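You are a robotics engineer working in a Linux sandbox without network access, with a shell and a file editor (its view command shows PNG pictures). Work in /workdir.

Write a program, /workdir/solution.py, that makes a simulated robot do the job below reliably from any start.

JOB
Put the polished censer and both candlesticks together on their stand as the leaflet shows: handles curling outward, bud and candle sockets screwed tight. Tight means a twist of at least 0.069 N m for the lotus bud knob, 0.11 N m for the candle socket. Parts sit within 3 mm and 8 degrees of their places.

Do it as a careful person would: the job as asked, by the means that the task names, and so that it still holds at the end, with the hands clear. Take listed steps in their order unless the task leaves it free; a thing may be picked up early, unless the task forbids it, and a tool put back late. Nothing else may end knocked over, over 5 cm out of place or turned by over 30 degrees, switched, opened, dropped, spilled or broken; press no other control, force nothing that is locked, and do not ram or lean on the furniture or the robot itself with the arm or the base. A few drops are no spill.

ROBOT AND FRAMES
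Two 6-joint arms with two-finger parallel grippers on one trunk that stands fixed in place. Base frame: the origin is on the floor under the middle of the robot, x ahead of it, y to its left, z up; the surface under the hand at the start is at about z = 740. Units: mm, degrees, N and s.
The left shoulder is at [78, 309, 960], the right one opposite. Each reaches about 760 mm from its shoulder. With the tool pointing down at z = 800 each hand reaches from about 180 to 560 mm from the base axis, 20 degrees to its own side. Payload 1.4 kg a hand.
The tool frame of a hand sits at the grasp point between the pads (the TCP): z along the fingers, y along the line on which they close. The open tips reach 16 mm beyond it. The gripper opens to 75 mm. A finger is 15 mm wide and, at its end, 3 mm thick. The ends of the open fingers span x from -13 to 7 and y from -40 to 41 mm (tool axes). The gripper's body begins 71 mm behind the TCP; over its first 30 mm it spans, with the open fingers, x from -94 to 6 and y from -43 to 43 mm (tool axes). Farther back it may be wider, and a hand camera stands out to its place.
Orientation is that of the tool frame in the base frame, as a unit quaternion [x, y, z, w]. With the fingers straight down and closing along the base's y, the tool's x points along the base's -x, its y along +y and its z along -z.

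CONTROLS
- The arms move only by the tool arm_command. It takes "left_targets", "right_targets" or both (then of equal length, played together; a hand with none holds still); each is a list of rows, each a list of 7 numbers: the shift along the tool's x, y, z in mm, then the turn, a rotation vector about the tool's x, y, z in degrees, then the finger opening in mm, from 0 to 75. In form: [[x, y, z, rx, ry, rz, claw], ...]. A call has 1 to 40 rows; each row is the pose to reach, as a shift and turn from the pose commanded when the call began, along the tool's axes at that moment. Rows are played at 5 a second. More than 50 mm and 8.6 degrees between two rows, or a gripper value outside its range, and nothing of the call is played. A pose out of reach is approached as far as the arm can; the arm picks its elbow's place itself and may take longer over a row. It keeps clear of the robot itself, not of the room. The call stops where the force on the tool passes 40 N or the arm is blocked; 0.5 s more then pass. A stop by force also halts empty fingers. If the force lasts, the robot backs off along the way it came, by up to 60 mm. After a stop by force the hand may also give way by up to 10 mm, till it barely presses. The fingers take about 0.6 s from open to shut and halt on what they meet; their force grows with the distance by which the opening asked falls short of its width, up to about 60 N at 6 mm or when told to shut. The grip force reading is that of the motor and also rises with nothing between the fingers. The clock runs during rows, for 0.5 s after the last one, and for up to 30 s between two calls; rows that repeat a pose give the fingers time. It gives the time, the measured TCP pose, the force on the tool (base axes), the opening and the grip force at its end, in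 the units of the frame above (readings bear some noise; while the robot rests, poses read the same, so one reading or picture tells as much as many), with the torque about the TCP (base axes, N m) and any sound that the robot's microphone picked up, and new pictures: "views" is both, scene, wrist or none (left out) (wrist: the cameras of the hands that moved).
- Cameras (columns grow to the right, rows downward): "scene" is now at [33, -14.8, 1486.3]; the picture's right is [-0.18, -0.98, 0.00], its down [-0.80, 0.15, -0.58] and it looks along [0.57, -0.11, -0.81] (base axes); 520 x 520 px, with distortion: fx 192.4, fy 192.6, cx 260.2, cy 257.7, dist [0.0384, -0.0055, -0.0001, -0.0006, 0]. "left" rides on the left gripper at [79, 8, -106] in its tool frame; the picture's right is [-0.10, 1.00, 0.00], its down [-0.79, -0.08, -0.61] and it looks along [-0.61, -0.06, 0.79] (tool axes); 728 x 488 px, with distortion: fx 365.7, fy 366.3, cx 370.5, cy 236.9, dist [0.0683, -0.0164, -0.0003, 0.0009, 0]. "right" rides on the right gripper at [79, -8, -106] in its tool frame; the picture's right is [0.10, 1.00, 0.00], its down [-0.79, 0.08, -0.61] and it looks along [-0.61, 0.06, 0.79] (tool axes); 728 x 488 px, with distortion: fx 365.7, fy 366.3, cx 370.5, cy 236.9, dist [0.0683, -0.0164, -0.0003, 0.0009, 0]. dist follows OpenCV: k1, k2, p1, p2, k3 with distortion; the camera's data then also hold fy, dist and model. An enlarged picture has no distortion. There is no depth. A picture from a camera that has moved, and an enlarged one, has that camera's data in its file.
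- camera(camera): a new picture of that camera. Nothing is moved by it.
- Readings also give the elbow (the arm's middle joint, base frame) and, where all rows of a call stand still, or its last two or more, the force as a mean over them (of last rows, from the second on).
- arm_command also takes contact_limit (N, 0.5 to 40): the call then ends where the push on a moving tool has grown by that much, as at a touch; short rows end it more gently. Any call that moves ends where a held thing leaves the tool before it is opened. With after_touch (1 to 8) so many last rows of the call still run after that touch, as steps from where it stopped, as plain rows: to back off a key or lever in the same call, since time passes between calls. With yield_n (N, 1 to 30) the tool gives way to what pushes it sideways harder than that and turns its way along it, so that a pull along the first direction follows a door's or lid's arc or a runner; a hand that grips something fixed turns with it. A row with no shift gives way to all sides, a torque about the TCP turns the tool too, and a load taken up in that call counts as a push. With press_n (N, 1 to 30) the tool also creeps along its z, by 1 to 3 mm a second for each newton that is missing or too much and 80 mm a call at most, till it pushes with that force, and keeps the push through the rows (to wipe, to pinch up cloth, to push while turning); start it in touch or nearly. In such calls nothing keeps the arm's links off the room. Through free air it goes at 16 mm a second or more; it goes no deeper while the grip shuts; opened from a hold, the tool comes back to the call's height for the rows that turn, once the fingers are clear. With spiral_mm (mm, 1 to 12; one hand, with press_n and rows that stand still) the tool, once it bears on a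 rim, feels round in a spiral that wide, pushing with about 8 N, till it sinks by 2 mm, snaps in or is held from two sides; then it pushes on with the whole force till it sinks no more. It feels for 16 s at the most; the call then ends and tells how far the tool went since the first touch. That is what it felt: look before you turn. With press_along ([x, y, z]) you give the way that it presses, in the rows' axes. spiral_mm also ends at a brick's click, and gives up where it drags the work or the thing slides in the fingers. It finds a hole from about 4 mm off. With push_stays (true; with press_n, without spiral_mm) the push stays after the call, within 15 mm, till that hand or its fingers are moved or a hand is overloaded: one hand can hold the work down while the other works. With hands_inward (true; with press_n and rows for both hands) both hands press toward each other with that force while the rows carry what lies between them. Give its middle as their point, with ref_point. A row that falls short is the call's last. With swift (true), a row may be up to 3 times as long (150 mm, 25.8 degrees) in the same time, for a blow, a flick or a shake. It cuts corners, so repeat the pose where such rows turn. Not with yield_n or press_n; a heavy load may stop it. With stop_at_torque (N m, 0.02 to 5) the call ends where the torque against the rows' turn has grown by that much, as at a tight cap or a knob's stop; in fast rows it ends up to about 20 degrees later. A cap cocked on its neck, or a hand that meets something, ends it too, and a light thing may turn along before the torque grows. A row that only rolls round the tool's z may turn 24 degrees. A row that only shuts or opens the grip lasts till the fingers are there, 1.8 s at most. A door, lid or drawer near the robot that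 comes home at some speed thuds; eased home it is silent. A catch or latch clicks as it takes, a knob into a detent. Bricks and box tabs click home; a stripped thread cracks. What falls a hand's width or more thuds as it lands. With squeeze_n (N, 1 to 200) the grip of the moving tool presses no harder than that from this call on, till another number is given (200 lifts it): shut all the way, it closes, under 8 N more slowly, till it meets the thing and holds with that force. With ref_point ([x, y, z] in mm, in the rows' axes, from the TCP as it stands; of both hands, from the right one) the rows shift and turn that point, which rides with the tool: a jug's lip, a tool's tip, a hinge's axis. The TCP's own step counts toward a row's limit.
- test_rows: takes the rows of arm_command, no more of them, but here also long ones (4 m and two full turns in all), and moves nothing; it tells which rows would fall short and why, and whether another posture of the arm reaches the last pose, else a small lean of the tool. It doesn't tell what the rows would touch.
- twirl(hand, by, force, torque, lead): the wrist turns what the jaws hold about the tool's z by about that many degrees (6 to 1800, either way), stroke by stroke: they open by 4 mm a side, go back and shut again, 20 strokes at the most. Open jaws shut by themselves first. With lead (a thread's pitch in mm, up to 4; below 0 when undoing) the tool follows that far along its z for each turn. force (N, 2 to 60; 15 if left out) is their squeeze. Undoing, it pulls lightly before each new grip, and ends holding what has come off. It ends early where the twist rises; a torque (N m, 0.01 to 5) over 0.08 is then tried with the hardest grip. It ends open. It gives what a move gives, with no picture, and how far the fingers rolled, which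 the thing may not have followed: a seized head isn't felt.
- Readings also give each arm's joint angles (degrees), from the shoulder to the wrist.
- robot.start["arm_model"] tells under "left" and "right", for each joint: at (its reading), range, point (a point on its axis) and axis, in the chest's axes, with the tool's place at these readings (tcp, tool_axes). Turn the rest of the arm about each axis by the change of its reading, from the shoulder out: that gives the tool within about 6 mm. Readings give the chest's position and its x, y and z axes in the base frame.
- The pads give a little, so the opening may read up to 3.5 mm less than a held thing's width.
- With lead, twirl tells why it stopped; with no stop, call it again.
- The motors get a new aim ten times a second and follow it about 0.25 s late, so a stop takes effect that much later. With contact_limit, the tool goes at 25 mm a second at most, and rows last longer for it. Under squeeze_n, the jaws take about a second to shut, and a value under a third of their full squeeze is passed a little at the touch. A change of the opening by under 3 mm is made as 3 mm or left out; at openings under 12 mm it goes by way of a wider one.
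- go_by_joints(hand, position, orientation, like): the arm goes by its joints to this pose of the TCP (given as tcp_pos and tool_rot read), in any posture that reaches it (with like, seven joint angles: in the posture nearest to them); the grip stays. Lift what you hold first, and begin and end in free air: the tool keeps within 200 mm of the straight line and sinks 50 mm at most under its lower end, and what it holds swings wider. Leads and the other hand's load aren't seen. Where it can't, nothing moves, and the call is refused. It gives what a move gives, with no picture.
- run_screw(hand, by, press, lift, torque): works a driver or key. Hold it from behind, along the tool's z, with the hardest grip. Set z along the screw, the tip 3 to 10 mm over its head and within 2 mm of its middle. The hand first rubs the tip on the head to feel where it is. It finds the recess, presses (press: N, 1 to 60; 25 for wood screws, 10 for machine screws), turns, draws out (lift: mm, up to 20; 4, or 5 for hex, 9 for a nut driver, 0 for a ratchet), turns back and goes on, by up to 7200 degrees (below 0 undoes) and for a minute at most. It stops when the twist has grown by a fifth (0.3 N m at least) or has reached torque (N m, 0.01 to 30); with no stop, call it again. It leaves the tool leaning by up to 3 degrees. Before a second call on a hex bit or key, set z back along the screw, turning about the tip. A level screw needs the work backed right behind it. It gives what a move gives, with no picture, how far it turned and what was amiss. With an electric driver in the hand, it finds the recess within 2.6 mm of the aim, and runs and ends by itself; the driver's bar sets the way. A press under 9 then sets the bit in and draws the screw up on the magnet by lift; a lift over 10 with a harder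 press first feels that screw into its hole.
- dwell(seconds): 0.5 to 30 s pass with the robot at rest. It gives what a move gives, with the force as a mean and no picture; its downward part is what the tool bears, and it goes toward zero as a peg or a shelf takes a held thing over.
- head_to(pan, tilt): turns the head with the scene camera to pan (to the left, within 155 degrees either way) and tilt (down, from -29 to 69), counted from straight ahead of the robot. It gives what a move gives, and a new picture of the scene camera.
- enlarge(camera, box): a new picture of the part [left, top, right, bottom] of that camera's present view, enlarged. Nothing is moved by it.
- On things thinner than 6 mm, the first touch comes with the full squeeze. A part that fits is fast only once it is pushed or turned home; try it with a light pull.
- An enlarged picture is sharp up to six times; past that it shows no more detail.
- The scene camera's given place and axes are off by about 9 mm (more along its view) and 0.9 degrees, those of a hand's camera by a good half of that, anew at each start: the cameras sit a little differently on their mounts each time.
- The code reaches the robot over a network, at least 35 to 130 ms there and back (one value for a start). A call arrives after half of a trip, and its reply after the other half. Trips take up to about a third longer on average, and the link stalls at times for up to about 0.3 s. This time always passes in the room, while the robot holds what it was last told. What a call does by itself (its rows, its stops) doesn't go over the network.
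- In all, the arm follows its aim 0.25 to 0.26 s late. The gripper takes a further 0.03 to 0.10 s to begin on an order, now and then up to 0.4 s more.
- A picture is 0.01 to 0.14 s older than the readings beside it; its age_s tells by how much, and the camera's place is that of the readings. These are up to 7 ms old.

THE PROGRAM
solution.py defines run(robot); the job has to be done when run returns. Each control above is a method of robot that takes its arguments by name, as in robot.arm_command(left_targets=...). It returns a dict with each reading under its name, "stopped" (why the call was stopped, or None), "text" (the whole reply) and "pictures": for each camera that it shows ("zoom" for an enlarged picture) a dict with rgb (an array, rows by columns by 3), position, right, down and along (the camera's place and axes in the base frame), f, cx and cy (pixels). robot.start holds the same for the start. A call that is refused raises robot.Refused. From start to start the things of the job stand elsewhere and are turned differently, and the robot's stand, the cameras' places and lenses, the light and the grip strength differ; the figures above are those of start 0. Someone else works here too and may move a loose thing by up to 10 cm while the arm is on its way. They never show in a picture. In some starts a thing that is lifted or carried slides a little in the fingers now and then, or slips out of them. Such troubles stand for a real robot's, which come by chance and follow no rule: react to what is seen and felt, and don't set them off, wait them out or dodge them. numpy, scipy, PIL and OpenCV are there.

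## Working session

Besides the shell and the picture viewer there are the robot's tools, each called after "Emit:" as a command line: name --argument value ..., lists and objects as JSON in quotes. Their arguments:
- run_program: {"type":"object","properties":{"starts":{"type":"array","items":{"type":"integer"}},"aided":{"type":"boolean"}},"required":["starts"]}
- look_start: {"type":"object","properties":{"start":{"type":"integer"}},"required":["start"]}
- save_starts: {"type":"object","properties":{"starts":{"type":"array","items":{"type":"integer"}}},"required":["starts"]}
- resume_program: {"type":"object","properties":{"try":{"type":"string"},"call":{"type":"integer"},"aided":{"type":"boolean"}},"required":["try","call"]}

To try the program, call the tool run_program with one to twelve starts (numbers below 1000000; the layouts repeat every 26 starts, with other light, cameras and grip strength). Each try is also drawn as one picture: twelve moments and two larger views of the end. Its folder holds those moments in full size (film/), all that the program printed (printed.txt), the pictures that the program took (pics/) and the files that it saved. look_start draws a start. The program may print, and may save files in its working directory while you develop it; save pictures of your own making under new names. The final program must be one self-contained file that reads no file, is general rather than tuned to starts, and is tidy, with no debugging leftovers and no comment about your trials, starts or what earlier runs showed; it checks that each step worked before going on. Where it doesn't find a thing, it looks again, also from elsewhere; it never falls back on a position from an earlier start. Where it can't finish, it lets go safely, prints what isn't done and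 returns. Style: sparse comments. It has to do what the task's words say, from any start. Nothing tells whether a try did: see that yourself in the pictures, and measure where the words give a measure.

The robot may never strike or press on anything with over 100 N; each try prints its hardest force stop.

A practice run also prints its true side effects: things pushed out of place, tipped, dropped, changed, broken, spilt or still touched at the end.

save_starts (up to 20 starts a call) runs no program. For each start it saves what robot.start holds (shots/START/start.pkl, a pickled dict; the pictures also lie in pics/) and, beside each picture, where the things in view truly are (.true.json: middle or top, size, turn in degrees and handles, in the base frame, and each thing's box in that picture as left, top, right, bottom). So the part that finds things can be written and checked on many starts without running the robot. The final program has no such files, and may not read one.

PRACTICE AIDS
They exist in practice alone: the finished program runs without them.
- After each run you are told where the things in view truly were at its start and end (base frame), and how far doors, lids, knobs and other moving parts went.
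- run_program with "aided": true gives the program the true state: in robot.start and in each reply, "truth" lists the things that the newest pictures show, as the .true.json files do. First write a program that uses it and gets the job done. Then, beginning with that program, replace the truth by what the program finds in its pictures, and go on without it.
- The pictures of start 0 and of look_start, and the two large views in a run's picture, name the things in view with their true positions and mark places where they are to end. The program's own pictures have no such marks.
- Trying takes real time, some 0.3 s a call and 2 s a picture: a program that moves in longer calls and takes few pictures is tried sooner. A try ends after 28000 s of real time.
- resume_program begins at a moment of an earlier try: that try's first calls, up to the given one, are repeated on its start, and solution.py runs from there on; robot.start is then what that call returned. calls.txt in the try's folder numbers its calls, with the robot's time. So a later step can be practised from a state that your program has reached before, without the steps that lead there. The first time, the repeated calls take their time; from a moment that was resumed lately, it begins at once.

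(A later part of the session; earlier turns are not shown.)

```bash
cd /workdir; ls; ls dev; wc -l src/*; ls runs | tail -30
```

```text
build.py
dev
mont.py
pics
runs
shots
solution.py
src
start0
v
__pycache__
ac.py
armfit.py
armfit2.py
armfit3.py
ba.out
ba.py
calcams.pkl
calcams.py
campose.py
cams.pkl
chaos.json
chk.py
dbg.py
ed.py
finger.json
fingerfit.py
geom.json
hand.py
hooks.py
ideal.py
ins.py
kin.py
layouts.py
leaf7.pkl
lg.sh
models.py
mosaic.py
mosaics.pkl
plays.py
plot.py
replay.py
show.py
sol.py
src_before_drag
st.py
survey_fit.py
t_22.py
t_28.py
t_7.py
t_7b.py
t_7c.py
t_7d.py
t_across.py
t_back.py
t_back2.py
t_body.py
t_c.py
t_cal.py
t_cliff.py
t_d.py
t_drift.py
t_drift2.py
t_ear.py
t_ear2.py
t_fall.py
t_fall2.py
t_fall3.py
t_far.py
t_find.py
t_flat.py
t_fr.py
t_fr2.py
t_h.py
t_held.py
t_held2.py
t_hv.py
t_hv2.py
t_hv3.py
t_hv4.py
t_hyst.py
t_leaf.py
t_leaf2.py
t_leaf3.py
t_lie.py
t_lie2.py
t_low.py
t_mask.py
t_meet.py
t_peg.py
t_pl.py
t_plate.py
t_plate2.py
t_plate3.py
t_plate4.py
t_plate5.py
t_probe.py
t_prop.py
t_reach.py
t_reh.py
t_route.py
t_s2.py
t_seats.py
t_slip.py
t_stable.py
t_stand.py
t_vp.py
t_watch.py
twists.py
views.pkl
vis.py
x1.py
x10.py
x2.py
x3.py
x4.py
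x5.py
x6.py
x7.py
x8.py
x9.py
x9_flat.py
    97 src/a_base.py
   230 src/b_shapes.py
   359 src/c_vision.py
   242 src/d_arm.py
   442 src/e_world.py
   431 src/f_plan.py
   277 src/g_job.py
   103 src/h_run.py
  2181 total
048_start19
049_start20
049_start21
049_start22
049_start23
049_start24
049_start25
050_start22
051_start22
052_start22
053_start7
054_start26
054_start27
054_start28
054_start29
055_start28
056_start30
056_start31
056_start32
056_start34
056_start35
056_start36
056_start37
056_start38
057_start31
058_start14
059_start35
060_start7
061_start7
062_start7
```

```bash
cd /workdir; diff -ru dev/src_before_drag src | head -500
```

```text
diff -ru dev/src_before_drag/c_vision.py src/c_vision.py
--- dev/src_before_drag/c_vision.py	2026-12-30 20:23:33.888770967 +0000
+++ src/c_vision.py	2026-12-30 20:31:44.484332805 +0000
@@ -216,12 +216,15 @@
     return ways
 
 
-def judge(view, thing, others, woods, blob):
+def judge(view, thing, others, woods, blob, region):
     """Fits a guessed thing and rates it by its edges and by how well it covers its blob."""
     px = view.f / view.local(thing.centre)[2]
+    if thing.kind == 'leaflet':
+        d = search(view, [thing], others, level_cov(25, 6), thing.centre, np.random.default_rng(0))
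+        thing.T = nudge(thing.T, d, thing.centre)
     thing.cov = level_cov(8, 12)
     fit(view, [thing], others, reach=np.array([.25, .1, 0, 0]) * px * min(thing.shape.radius, 60) + 3)
-    stamp = view.paint(np.zeros_like(blob), thing) * view.valid
+    stamp = view.paint(np.zeros_like(blob), thing) * view.valid * region
     for wood in woods:
         if wood.shape.hides(wood.T, apply(thing.T, thing.shape.rough), view.T[:3, 3]).mean() > .05:
             view.paint(stamp, wood, value=0)
@@ -313,11 +316,11 @@
                        for gain, t in guesses(view, kind, spots[i], blob - against, floor)
                        if floor in (floor_at(t.centre, woods, -4), floor_at(t.centre, woods, 6))]
             least = max([.6 * gain for gain, _ in options] + [.2 * area])
-            rated = [judge(view, t, [*known, *others], woods, blob) for gain, t in options if gain > least]
+            rated = [judge(view, t, [*known, *others], woods, blob, region) for gain, t in options if gain > least]
             rows.append({t.kind: t for t in sorted(rated, key=lambda t: t.rating)})
             if maybe_aslant and all(t.score < .65 or t.rating < 1 for t in rated):
                 for level in list(rows[-1].values()):
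-                    aslant = judge(view, propped(view, level, [*known, *others]), [*known, *others], woods, blob)
+                    aslant = judge(view, propped(view, level, [*known, *others]), [*known, *others], woods, blob, region)
                     note('aslant', level.kind, level.score, level.rating, aslant.score, aslant.rating, tilt(level.T), tilt(aslant.T), (aslant.centre - level.centre)[2])
                     if aslant.score > level.score + .12 and (aslant.centre - level.centre)[2] > 3:
                         aslant.rating -= .05
diff -ru dev/src_before_drag/e_world.py src/e_world.py
--- dev/src_before_drag/e_world.py	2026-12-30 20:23:33.889000417 +0000
+++ src/e_world.py	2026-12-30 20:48:52.458925953 +0000
@@ -77,6 +77,7 @@
         self.arms = [Arm(robot, hand) for hand in SIDE]
         self.scene_error, self.top = None, None
         self.setbacks, self.lost_at = 0, np.array([450, 0, TABLE])
+        self.tows, self.block_place = 0, None
 
     def all(self, kind):
         return [t for t in self.things if t.kind == kind]
@@ -103,6 +104,10 @@
     def missing(self, *kinds):
         return [kind for kind in kinds if len(self.all(kind)) < NEEDED[kind]]
 
+    def block_astray(self):
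+        """Whether the block lies off the place from which it was towed."""
+        return self.block_place is not None and any(norm((t.T - self.block_place)[:2, 3]) > 30 for t in self.all('block'))
+
     def forget(self, thing):
         self.lost_at = thing.centre
         self.things = [t for t in self.things if thing not in t.chain()]
diff -ru dev/src_before_drag/f_plan.py src/f_plan.py
--- dev/src_before_drag/f_plan.py	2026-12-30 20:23:33.889213217 +0000
+++ src/f_plan.py	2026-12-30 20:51:00.603882415 +0000
@@ -44,7 +44,7 @@
 
 
 def steep(tools, slack):
-    return (tools[..., 2, 2] < -.4 + .04 * slack) & (abs(tools[..., 2, 1]) < .3 + .05 * slack)
+    return (tools[..., 2, 2] < -.4 + .04 * slack) & (abs(tools[..., 2, 1]) < (.3, .35, .7)[slack])
 
 
 def tool_costs(arm, tools, width, relief, rise, slack=False):
@@ -132,9 +132,10 @@
     return 2 * costs.min(-1)
 
 
-def near(stands, reserve=15, tools=np.zeros((0, 4, 4))):
-    """A test of whether a part is in the way of a stand, or of the hand, at one of these poses."""
+def near(stands, reserve=15, tools=np.zeros((0, 4, 4)), track=np.zeros((0, 3))):
+    """A test of whether a part is in the way of a stand, or of the hand, at one of these poses, or on a track."""
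     hull = apply(tools, np.r_[HAND_HULL, FINGER_HULL + (0, 37, 0), FINGER_HULL - (0, 41, 0)]).reshape(-1, 3)
+    hull = np.r_[hull, track]
 
     def barred(kind, X):
         local, size = abs(apply(inv(stands), X[None])[..., 0, :2]), SHAPES[kind].hi
@@ -224,7 +225,8 @@
 def rehearse(bench):
     """The cost of the hardest step, were the set built with the stand where it is."""
     trial, worst = copy(bench), 0
-    trial.things = [t for t in bench.things if t.home or t.kind in ('block', 'leaflet', 'handle')]
+    trial.things = [t for t in bench.things if t.home or t.kind in ('block', 'leaflet', 'handle')
+                    and not (t.base and out_of_reach(bench, t.base))]
     for kind in STEPS:
         while seats := open_seats(trial.things, kind):
             seat = seats[0]
@@ -315,6 +317,90 @@
     return shove
 
 
+Tow = namedtuple('Tow', 'part move end')
+
+
+def stretches(bench, part):
+    """Last-resort holds on a far part with the very fingertips, and how the part turns as they shut on it."""
+    flat, top = part.kind in ('handle', 'plinth'), part.shape.hi[2]
+    spots = apply(part.T, np.array([(3, 0, 34)] if part.kind == 'handle' else [(0, 0, 8), (0, 0, top - 8)]))
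+    relief, width = bench.relief([part, *loose_parts(bench)]), GRASPS[part.kind][1][0] - 4 * (not flat)
+    for arm, spot in product(bench.arms, spots):
+        x, y = spot[:2] - ROOT[arm.hand][:2, 3]
+        turns = rz(np.degrees(np.arctan2(y, x)) + np.arange(-30, 31, 5))[:, None] @ ry(180 - np.arange(30, 71, 3))
+        turns = (turns[:, :, None] @ rz(np.arange(-45, 46, 5))).reshape(-1, 4, 4)
+        tools = (shift(*spot) @ shift(z=np.arange(0, 7, 2))[:, None] @ turns @ shift(z=-12)).reshape(-1, 4, 4)
+        across = tools[:, :3, 1] @ part.T[:3, :3]
+        twist = flat * wrap(np.degrees(np.arctan2(-across[:, 0], across[:, 1])), 180)
+        ok = np.flatnonzero((abs(across[:, 2]) < .15) & (abs(twist) < 28))
+        costs = tool_costs(arm, tools[ok], width, relief, 25, 2) + abs(twist[ok]) / 8 + ok // len(turns)
+        for cost, i in sorted(zip(costs, ok))[:4]:
+            if cost < np.inf:
+                yield Move(cost, arm, inv(part.T) @ tools[i], width), part.T @ rz(twist[i]) @ inv(part.T)
+
+
+def best_tow(bench, thing, rate):
+    """A pull by a part, or by a handle in the block, toward a pose with a good rating; or a move that clears its way."""
+    group, loose = [t for t in bench.things if thing in t.chain()], [t for t in loose_parts(bench) if t is not thing]
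+    cluttered, fixed, options = bench.relief(group), bench.relief(group + loose), []
+    steps = np.array([(*far * way[:3, 0], 0, 0, angle) for far, way, angle in
+                      product(range(20, 141, 20), rz(np.arange(0, 360, 15)), (-20, 0, 20))])
+    for part in [t for t in group if t.kind != 'block']:
+        paths = np.array([[nudge(np.eye(4), step * u, part.centre) for step in steps] for u in np.linspace(0, 1, 6)])
+        for move, twist in sorted(stretches(bench, part), key=lambda pair: pair[0].cost)[:2]:
+            tools, poses = shift(z=2) @ paths @ part.T @ move.tool, paths @ twist @ thing.T
+            tracks = apply(poses[1:], thing.shape.rough)
+            costs = move.cost + norm(steps, axis=1) / 40 + [0 if bench.on_top(X, 15) else np.inf for X in tracks[-1]]
+            costs += np.min([np.where(relief.above(tracks, relief.coarse).min(0) > -3, penalty, np.inf)
+                             + tool_costs(move.arm, tools[1:], move.width, relief, 25, 2).max(0)
+                             for relief, penalty in ((cluttered, 0), (fixed, 12))], 0)
+            ok = np.flatnonzero(costs < np.inf)
+            if len(ok):
+                costs[ok] += rate(poses[-1, ok])
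+                i = costs.argmin()
+                options.append((costs[i], Tow(part, move, tools[-1, i]), tools[:, i], tracks[:, i].reshape(-1, 3)))
+    cost, *plan = min(options, key=lambda option: option[0], default=[np.inf])
+    if np.isinf(cost):
+        raise Trouble(f'the {thing.kind} cannot be towed')
+    tow, tools, track = plan
+    blocking = [t for t, relief in ((t, Relief([t])) for t in loose) if relief.above(track, relief.coarse) < -3
+                or np.isinf(tool_costs(tow.move.arm, tools, tow.move.width, relief, 25, 2)).any()]
+    note('tow plan', thing.kind, cost, tow.move.cost, tow.move.arm.hand, between(tools[0], tools[-1]), tow.move.arm.solve(tools[0]).round(), tools[0][2, :3], [t.kind for t in blocking])
+    if blocking:
+        return clear_away(bench, blocking, near(bench.all('stand')[0].T, tools=tools, track=track))
+    return thing, tow, None
+
+
+def fetch(bench):
+    """A move toward having everything within reach, or the block back in its place once its handles are out."""
+    for thing in loose_parts(bench) + bench.all('block') if bench.tows < 12 else ():
+        if out_of_reach(bench, thing):
+            with suppress(Trouble):
+                return best_tow(bench, thing, lambda poses: reach_costs(bench, thing, poses))
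+    if bench.block_astray() and bench.tows < 16 and sum(t.home for t in bench.all('handle')) == NEEDED['handle']:
+        return best_tow(bench, bench.all('block')[0], lambda poses: norm((poses - bench.block_place)[:, :2, 3], axis=1) / 2)
+    raise Trouble('nothing can be fetched')
+
+
+def distance_out(T):
+    return np.min([norm(T[..., :2, 3] - root[:2, 3], axis=-1) for root in ROOT.values()], 0)
+
+
+def out_of_reach(bench, thing):
+    return distance_out(thing.T) > 620 and reach_costs(bench, thing, thing.T[None])[0] > 20
+
+
+def reach_costs(bench, thing, poses):
+    """How hard it is to take a loose part, or the handles from their block, were it to lie at these poses."""
+    parts = [t for t in bench.things if t.base is thing] if thing.kind == 'block' else [thing]
+    relief, costs = bench.relief([thing, *parts, *loose_parts(bench)]), np.zeros(len(poses))
+    for part in parts:
+        there = poses @ inv(thing.T) @ part.T
+        take = site_costs(bench, part.kind, there, relief)[..., (grasps(part.kind)[1] < 7) | (part.kind != 'handle'), :]
+        costs += np.minimum(take.min((1, 2, 3)), 20 + distance_out(there) / 10)
+    return costs
+
+
 def hemmed_in(bench):
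     """The loose parts that will be hard to get at once the set has grown beside them."""
     def cost(thing, relief):
diff -ru dev/src_before_drag/g_job.py src/g_job.py
--- dev/src_before_drag/g_job.py	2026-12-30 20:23:33.889072167 +0000
+++ src/g_job.py	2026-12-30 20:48:52.459383283 +0000
@@ -237,7 +237,25 @@
     bench.survey()
 
 
+def tow(bench, thing, part, move, end):
+    """Pinches a part and pulls it, or the block in which it stands, along the table."""
+    arm = move.arm
+    bench.tows += 1
+    if thing.kind == 'block' and bench.block_place is None:
+        bench.block_place = thing.T
+    grip(bench, part, move)
+    note('towing', bench.look(arm).trusted, truth_of(part.kind))
+    start = arm.tool
+    bench.slide(arm, shift(z=(start - end)[2, 3] + 1) @ end, 5)
+    note('towed', arm.gap, between(end, arm.tool), bench.look(arm).trusted, truth_of(part.kind))
+    bench.carry(thing, resting(thing.kind, nudge(thing.T, between(start, arm.tool) * (1, 1, 0, 0, 0, 1), start[:3, 3])))
+    release(bench, arm, headroom(part.kind, part.T))
+    bench.survey()
+
+
 def carry_out(bench, thing, move, seat):
+    if isinstance(move, Tow):
+        return tow(bench, thing, *move)
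     arm, kind = move.arm, thing.kind
     note('bring', kind, arm.hand, move.cost, thing.centre, move.places is not None)
     on_thread = kind in SCREWED and thing.base
diff -ru dev/src_before_drag/h_run.py src/h_run.py
--- dev/src_before_drag/h_run.py	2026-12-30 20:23:33.889089757 +0000
+++ src/h_run.py	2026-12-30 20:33:24.374869571 +0000
@@ -30,6 +30,8 @@
     for absent in bench.missing('stand', 'block', *STEPS):
         if absent in ('stand', kind) or not bench.setbacks and kind == 'plinth':
             bench.hunt(absent)
+    with suppress(Trouble):
+        return fetch(bench)
     stand = bench.all('stand')[0]
     if kind == 'plinth' and (tilt(stand.T) > 1 or stand.lifts < 4 and rehearse(bench) > HARD):
         with suppress(Trouble):
```

```bash
cd /workdir; cat dev/x9.py; cat build.py; cat src/h_run.py; cat src/g_job.py
```

```text
def run(robot):
    robot=record(robot)
    B=load_state(robot,'/workdir/runs/061_start7/state_cal.pkl')
    B.survey()
    for k in range(9):
        try:
            plan=choose(B,unfinished(B)[0])
            if isinstance(plan[1],Tow): save_state(B,f'{plan[0].kind}{k}')
            carry_out(B,*plan)
            note('NOW',plan[0].kind,[(t.centre,round(float(yaw(t.T)))) for t in B.all(plan[0].kind)])
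            if plan[0].kind=='block': break
        except Trouble as e:
            note('TROUBLE',e);recover(B)
    save_state(B,'end')
import glob,sys,re
def source(): return '\n\n'.join(open(f).read() for f in sorted(glob.glob('/workdir/src/*.py')))
if __name__=='__main__':
    s=source();open('/workdir/dev/sol.py','w').write(s)
    if sys.argv[1:]==['final']: open('/workdir/solution.py','w').write(re.sub(r'(?m)^ *note\(.*\n','',s))
    elif sys.argv[1:]: open('/workdir/solution.py','w').write(s+'\n\n'+open('/workdir/dev/hooks.py').read()+'\n\n'+open(f'/workdir/dev/{sys.argv[1]}.py').read())
# ---------------------------------------------------------------- the job

HARD = 6


def unfinished(bench):
    """The kinds of part that are not yet in place, in the leaflet's order."""
    return [kind for kind in STEPS if sum(t.home for t in bench.all(kind)) < NEEDED[kind]]


def let_go(bench, arm):
    """Leaves the hand open, empty and raised."""
    thing = arm.held
    if thing:
        arm.rest(4)
        if arm.gap > 2:
            with suppress(Trouble):
                bench.withdraw(arm, 30)
                bench.look_at_held(arm, bench.look(arm))
                put_away(bench, arm)
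        if arm.held:
            thing.T = arm.tool @ arm.grip
            bench.forget(thing)
    if arm.opening == 0:
        release(bench, arm, 40)


def choose(bench, kind):
    """The next move toward having the parts of this kind in place."""
    for absent in bench.missing('stand', 'block', *STEPS):
        if absent in ('stand', kind) or not bench.setbacks and kind == 'plinth':
            bench.hunt(absent)
    with suppress(Trouble):
        return fetch(bench)
    stand = bench.all('stand')[0]
    if kind == 'plinth' and (tilt(stand.T) > 1 or stand.lifts < 4 and rehearse(bench) > HARD):
        with suppress(Trouble):
            return stand_move(bench)
    with suppress(Trouble):
        later = [t for t in hemmed_in(bench) if t.kind != kind or NEEDED[kind] > 1]
        return clear_away(bench, later, near(stand.T))
    return with_room(bench, kind)


def remedy(bench, kind):
    """Loose parts that keep eluding the fingers, or offer no grasp, get a closer look and then a push."""
    awkward = [t for t in loose_parts(bench) if t.kind == kind and (
        norm((t.centre - bench.lost_at)[:2]) < 25 or site_costs(bench, kind, t.T, bench.relief([t])).min() > 15)]
    if awkward and bench.setbacks in (2, 5, 8):
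        bench.forget(awkward[0])
        bench.hunt(kind)
    elif awkward and bench.setbacks in (3, 6, 9):
        shove(bench, *best_shove(bench, awkward))


def recover(bench):
    """Empties the hands and looks afresh."""
    for arm in bench.arms:
        arm.sync()
    for arm in bench.arms:
        let_go(bench, arm)
    bench.survey()


def assemble(bench):
    moves, record, troubled = 0, sum(t.home for t in bench.things), False
    while unfinished(bench) and bench.setbacks < 12 and moves < 25:
        moves += 1
        try:
            kind = unfinished(bench)[0]
            if troubled:
                troubled = False
                remedy(bench, kind)
            carry_out(bench, *choose(bench, kind))
            if not unfinished(bench):
                bench.survey()
        except Trouble as why:
            print(why)
            note('TROUBLE', why, truth_of((unfinished(bench) or ['bud'])[0]))
            bench.setbacks, troubled = bench.setbacks + 1, True
            for _ in range(3):
                with suppress(Trouble):
                    recover(bench)
                    break
        if sum(t.home for t in bench.things) > record:
            moves, record, bench.setbacks = 0, sum(t.home for t in bench.things), 0
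        note(bench)


def run(robot):
    bench = Bench(robot)
    try:
        for arm in bench.arms:
            arm.sync()
        bench.survey()
        for arm in bench.arms:
            bench.calibrate(arm)
        assemble(bench)
    except (Trouble, robot.Refused) as why:
        print(why)
        with suppress(Trouble, robot.Refused):
            recover(bench)
    print('Not in place: ' + ', '.join(unfinished(bench)) if unfinished(bench) else 'The set is assembled.')
# ---------------------------------------------------------------- handling parts

# The least turn that takes each thread home; its tight twist, and the most that the arm's friction adds to that, in N m.
THREAD, TIGHT, FREE_TWIST = dict(bud=2300, socket=1550), dict(bud=.069, socket=.11), .12
# Where to try next for a seat, along the direction that the hand's camera sees worst.
DITHER = (0, 0, 0, 1.4, -1.4, 2.8, -2.8)


def expect(bench, arm, thing, view):
    """Makes sure that the picture shows the thing where it should be, or else looks for it afresh."""
    if not (view.trusted and (present(thing) or thing.base and thing.base.home and present(thing, .3))):
        bench.forget(thing)
        bench.things += find(view, bench.things, arm.bodies())
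        raise Trouble(f'the {thing.kind} is not where it was')


def grip(bench, thing, move):
    arm, kind = move.arm, thing.kind
    rise = headroom(kind, thing.T)

    def grasp(sought=None):
        view = bench.look(arm, sought)
        if sought or thing.seen > 60 or present(thing):
            expect(bench, arm, thing, view)
        return thing.T @ move.tool

    gaps = np.minimum(opened(move.width) + (10, 5, 0), 75)
    room = bench.relief([thing]).under_fingers(thing.T @ move.tool, gaps)
    arm.opening = float(gaps[np.argmax(room > min(room[-1], 5) - .5)])
    bench.travel(arm, arm.solve(shift(z=rise) @ thing.T @ move.tool))
    T = grasp(thing)
    if abs(apply(inv(T), apply(arm.tool, PAD) - (0, 0, rise))[1]) > (arm.opening - move.width) / 2 - 4:
        note('hover', between(shift(z=rise) @ T, arm.tool))
        bench.slide(arm, shift(z=rise) @ T)
        arm.line_up(shift(z=rise) @ T @ shift(*PAD), shift(*PAD), 1.5, 4)
    bench.slide(arm, shift(z=7) @ T)
    if (arm.tool - T)[2, 3] > 19:
        raise Trouble(f'the fingers do not pass the {kind}')
    T = grasp()
    arm.line_up(T @ shift(*PAD), shift(*PAD), 1, 2)
    arm.lower(T, np.eye(4))
    T = grasp()
    arm.fingers(0)
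    note('picked', kind, between(T, arm.tool), arm.gap, move.width)
    if not -5 < arm.gap - move.width < 5.8:
        bench.forget(thing)
        raise Trouble(f'the {kind} is not between the fingers')
    off = between(shift(*PAD), inv(arm.tool) @ T @ shift(*PAD))
    arm.grip = arm.gripped = slipped(off[0], off[2], off[4]) @ inv(move.tool)


def lift(bench, arm, thing):
    arm.held, thing.base = thing, None
    thing.lifts += 1
    bench.withdraw(arm, 30)
    check_held(bench, arm, bench.look(arm))
    arm.gripped = arm.grip


def check_held(bench, arm, view):
    if arm.gap < 2 or not bench.look_at_held(arm, view):
        raise Trouble(f'the {arm.held.kind} has left the fingers')


def release(bench, arm, rise):
    arm.held = None
    arm.rest(2)
    arm.fingers(opened(arm.gap))
    if abs(lean_of(arm.tool)) > 48:
        bench.slide(arm, arm.tool @ shift(z=-16))
    bench.withdraw(arm, rise)


def best_turn(bench, arm, T, rise, turning=False):
    """The symmetric copy of the held part's goal pose that suits the arm best."""
    thing = arm.held
    poses = T @ symmetries(thing.kind)
    costs = tool_costs(arm, poses @ inv(arm.grip), arm.gap, bench.relief(), rise, True)
    costs = for_turning(costs) if turning else costs
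    if np.isinf(costs.min()):
        raise Trouble(f'the {thing.kind} cannot be put there as it is held')
    return poses[costs.argmin()]


def insert(bench, arm, seat):
    """Brings the held part over its seat, lines it up and lowers it till it sits."""
    thing, base, depth = arm.held, seat.base, seat.depth
    place = inv(base.T) @ best_turn(bench, arm, seat.pose, depth + 25, thing.kind in SCREWED)
    entry = 5.5 if depth > 11 else 4

    def goal(height):
        return shift(z=height) @ base.T @ place

    def measure():
        if watched and bench.look_across(arm, seat):
            return
        view = bench.look(arm)
        if not (view.trusted and any(present(t, .45) for t in bench.things if t.chain()[-1] is base.chain()[-1])):
            raise Trouble(f'the {base.kind} is not where it was')
        check_held(bench, arm, view)

    def height():
        return (arm.tool @ arm.grip - goal(0))[2, 3]

    def line_up(aside):
        for _ in range(5):
            measure()
            note('over', between(goal(depth), arm.tool @ arm.grip), 'left', between(shift(*aside) @ goal(depth), arm.true(arm.solve_by([1], shift(*aside) @ goal(depth), arm.grip)) @ arm.grip)[:3])
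            before, azimuth = arm.tool @ arm.grip, arm.q[0]
            arm.line_up(shift(*aside) @ goal(depth), arm.grip, .35, 5 if thing.kind in ROUND else .4)
            if norm(between(before, arm.tool @ arm.grip)[:3]) < (1 if watched else 1.5) and abs(arm.q[0] - azimuth) < .06:
                break

    bench.travel(arm, arm.solve(goal(depth + 25) @ inv(arm.grip)))
    for attempt, dither in enumerate(DITHER):
        watched = False
        measure()
        # A hand's camera sees a handle between its fingers only edge-on, and judges any part's distance poorly.
        if attempt or thing.kind == 'handle':
            watched = bench.watch(arm, seat)
        aside = dither * unit(np.cross(arm.tool[:3, 1], (0, 0, 1)))
        bench.slide(arm, shift(*aside) @ goal(depth + 6) @ inv(arm.grip), 5)
        line_up(aside)
        # The bowl tips if one of its ears is pressed.
        arm.lower(goal(depth - entry), arm.grip, 1 if thing.kind == 'handle' else 2)
        note('entry', between(goal(depth), arm.tool @ arm.grip))
        measure()
        note('entry', between(goal(depth), arm.tool @ arm.grip))
        if height() < depth - entry + 2:
            if thing.kind in SCREWED:
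                break
            bench.slide(arm, shift(*aside) @ goal(-2) @ inv(arm.grip), 4)
            arm.lower(goal(-3), arm.grip, 1)
            note('seated', between(goal(0), arm.tool @ arm.grip))
            if height() < 2:
                break
            if thing.kind == 'handle' and height() < 7:
                # A peg that jams aslant rights itself when it is let go.
                arm.fingers(arm.gap + 6)
                arm.fingers(0)
                arm.lower(goal(0), arm.grip, 0)
                break
        bench.slide(arm, goal(depth + 22) @ inv(arm.grip))
        arm.sync()
    else:
        raise Trouble(f'the {thing.kind} does not go in')
    thing.sit(base, place)


def screw(bench, arm, thing):
    """Turns the gripped part home in strokes, pressing down so that its base takes up the twist."""
    arm.held, width = None, arm.gap
    angles = np.arange(-77, 78, 7)
    tools = thing.T @ shift(z=1) @ rz(angles) @ inv(arm.grip)
    blocked = np.isinf(tool_costs(arm, tools, width, bench.relief([thing]), 6, True))
    first, last = angles[blocked & (angles < -1)].max(initial=-99), angles[blocked & (angles > 1)].min(initial=99)
    angles, tools = (x[(angles > first) & (angles < last)] for x in (angles, tools))
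    if np.ptp(angles) < 30:
        raise Trouble(f'there is no room to turn the {thing.kind}')
    back = arm.solve(tools)
    push = min(20, 68 / norm(between(fk(arm.hand, arm.q), fk(arm.hand, arm.q + arm.pushing(arm.q)))[:3]))
    arm.follow(arm.solve(shift(z=3) @ tools[angles < 1][::-1]), 3)
    limit = max(thing.turned, THREAD[thing.kind]) + 900
    while thing.turned < limit:
        arm.fingers(width + SPARE + 2, 2)
        arm.follow(np.r_[back[:-1:2], back[[-1, -1]]], swift=True)
        arm.fingers(0, 3)
        if abs(arm.gap - width) > 3:
            bench.forget(thing)
            raise Trouble(f'the {thing.kind} has come off its thread')
        note('regrip', between(tools[-1], arm.tool).round(1))
        stroke = np.r_[back[[-1]], back[::-1], back[:1]]
        arm.follow(stroke, np.minimum(np.arange(1, len(stroke) + 1) / 3, 1) * push)
        thing.twists.append(arm.reply[f'{arm.hand}_torque'][2])
        thing.turned += np.ptp(angles)
        note('twist', len(thing.twists), round(thing.turned), push, thing.twists[-1], arm.reply[arm.hand + '_force'][2], between(tools[0], arm.tool)[:3].round(1))
        arm.follow(np.array([arm.q] * 3), np.array([2, 1, 0]) * push / 3)
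        gained = (np.array(thing.twists[-2:]) - min(np.median(thing.twists[:8]), FREE_TWIST)) / TIGHT[thing.kind]
        if thing.turned > THREAD[thing.kind] and gained.min() > 1.2 and gained.mean() > 1.6:
            return
    raise Trouble(f'the {thing.kind} does not come tight')


def set_down(bench, arm, places, onward=0):
    """Sets the held part down at the best of these places."""
    thing = arm.held
    for _ in range(3):
        tools, costs = landings(arm, thing.kind, arm.grip, arm.gap, places, bench.relief(), True)
        costs += np.reshape(onward, (-1, 1, 1))
        if np.isinf(costs.min(initial=np.inf)):
            raise Trouble(f'the {thing.kind} cannot be set down as it is held')
        i, j, k = np.unravel_index(costs.argmin(), costs.shape)
        T, planned = tools[i, j, k], arm.grip
        bench.travel(arm, arm.solve(shift(z=25) @ T))
        bench.look_at_held(arm, bench.look(arm))
        if arm.gap < 2:
            raise Trouble(f'the {thing.kind} has left the fingers')
        if norm(between(planned, arm.grip)) < 4:
            break
    bench.slide(arm, shift(z=5) @ T, 6)
    arm.lower(shift(z=-1.5) @ T, np.eye(4))
    note('set down', between(T, arm.tool), _, k, costs.min(), places[i][:3, 3])
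    centre = apply(arm.tool @ arm.grip, thing.shape.mid * [1, 1, .5])
    thing.T = shift(*(centre - apply(places[i], thing.shape.mid * [1, 1, .5]))[:2]) @ places[i]
    release(bench, arm, headroom(thing.kind, thing.T))


def put_away(bench, arm):
    """Puts the held part where it stands safely."""
    kind, relief = arm.held.kind, bench.relief()
    if kind == 'handle':
        seats = [s for s in handle_stations(bench.things) if occupant(bench.things, s) is None]
        costs = [tool_costs(arm, s.pose[None] @ inv(arm.grip), arm.gap, relief, 37, True)[0] for s in seats]
        if min(costs, default=np.inf) < np.inf:
            with suppress(Trouble):
                insert(bench, arm, seats[np.argmin(costs)])
                return release(bench, arm, 50)
    barred = near(np.array([t.T for t in bench.all('stand') if t is not arm.held]).reshape(-1, 4, 4))
    for lying in (True, False) if kind == 'handle' else (False, True)[:1 + (kind in LAID)]:
        with suppress(Trouble):
            places = free_places(bench, kind, relief, barred, lying)
            return set_down(bench, arm, places, norm(places[:, :2, 3] - arm.tool[:2, 3], axis=1) / 100)


def shove(bench, thing, arm, start, end):
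    note('shove', thing.kind, arm.hand, start[:3, 3], end[:3, 3], lean_of(start))
    arm.opening = 0
    bench.travel(arm, arm.solve(shift(z=40) @ start))
    bench.look(arm)
    bench.slide(arm, shift(z=7) @ start)
    arm.lower(start, np.eye(4), 0)
    bench.slide(arm, end, 4)
    bench.slide(arm, nudge(end, between(end, start) * .2))
    bench.withdraw(arm, 40)
    arm.fingers(40)
    bench.forget(thing)
    bench.survey()


def tow(bench, thing, part, move, end):
    """Pinches a part and pulls it, or the block in which it stands, along the table."""
    arm = move.arm
    bench.tows += 1
    if thing.kind == 'block' and bench.block_place is None:
        bench.block_place = thing.T
    grip(bench, part, move)
    note('towing', bench.look(arm).trusted, truth_of(part.kind))
    start = arm.tool
    bench.slide(arm, shift(z=(start - end)[2, 3] + 1) @ end, 5)
    note('towed', arm.gap, between(end, arm.tool), bench.look(arm).trusted, truth_of(part.kind))
    bench.carry(thing, resting(thing.kind, nudge(thing.T, between(start, arm.tool) * (1, 1, 0, 0, 0, 1), start[:3, 3])))
    release(bench, arm, headroom(part.kind, part.T))
    bench.survey()


def carry_out(bench, thing, move, seat):
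    if isinstance(move, Tow):
        return tow(bench, thing, *move)
    arm, kind = move.arm, thing.kind
    note('bring', kind, arm.hand, move.cost, thing.centre, move.places is not None)
    on_thread = kind in SCREWED and thing.base
    grip(bench, thing, move)
    if not on_thread:
        lift(bench, arm, thing)
        if isinstance(move.places, np.ndarray):
            set_down(bench, arm, move.places, move.onward)
            if kind == 'stand':
                bench.survey()
            return
        insert(bench, arm, move.places or seat)
    if kind in SCREWED:
        screw(bench, arm, thing)
        thing.home = True
    release(bench, arm, headroom(kind, thing.T))
    if not (bench.look(arm).trusted and present(thing, .4)):
        bench.survey()
    note('DONE', kind, thing.score, thing.contrast, truth_of(kind))
```

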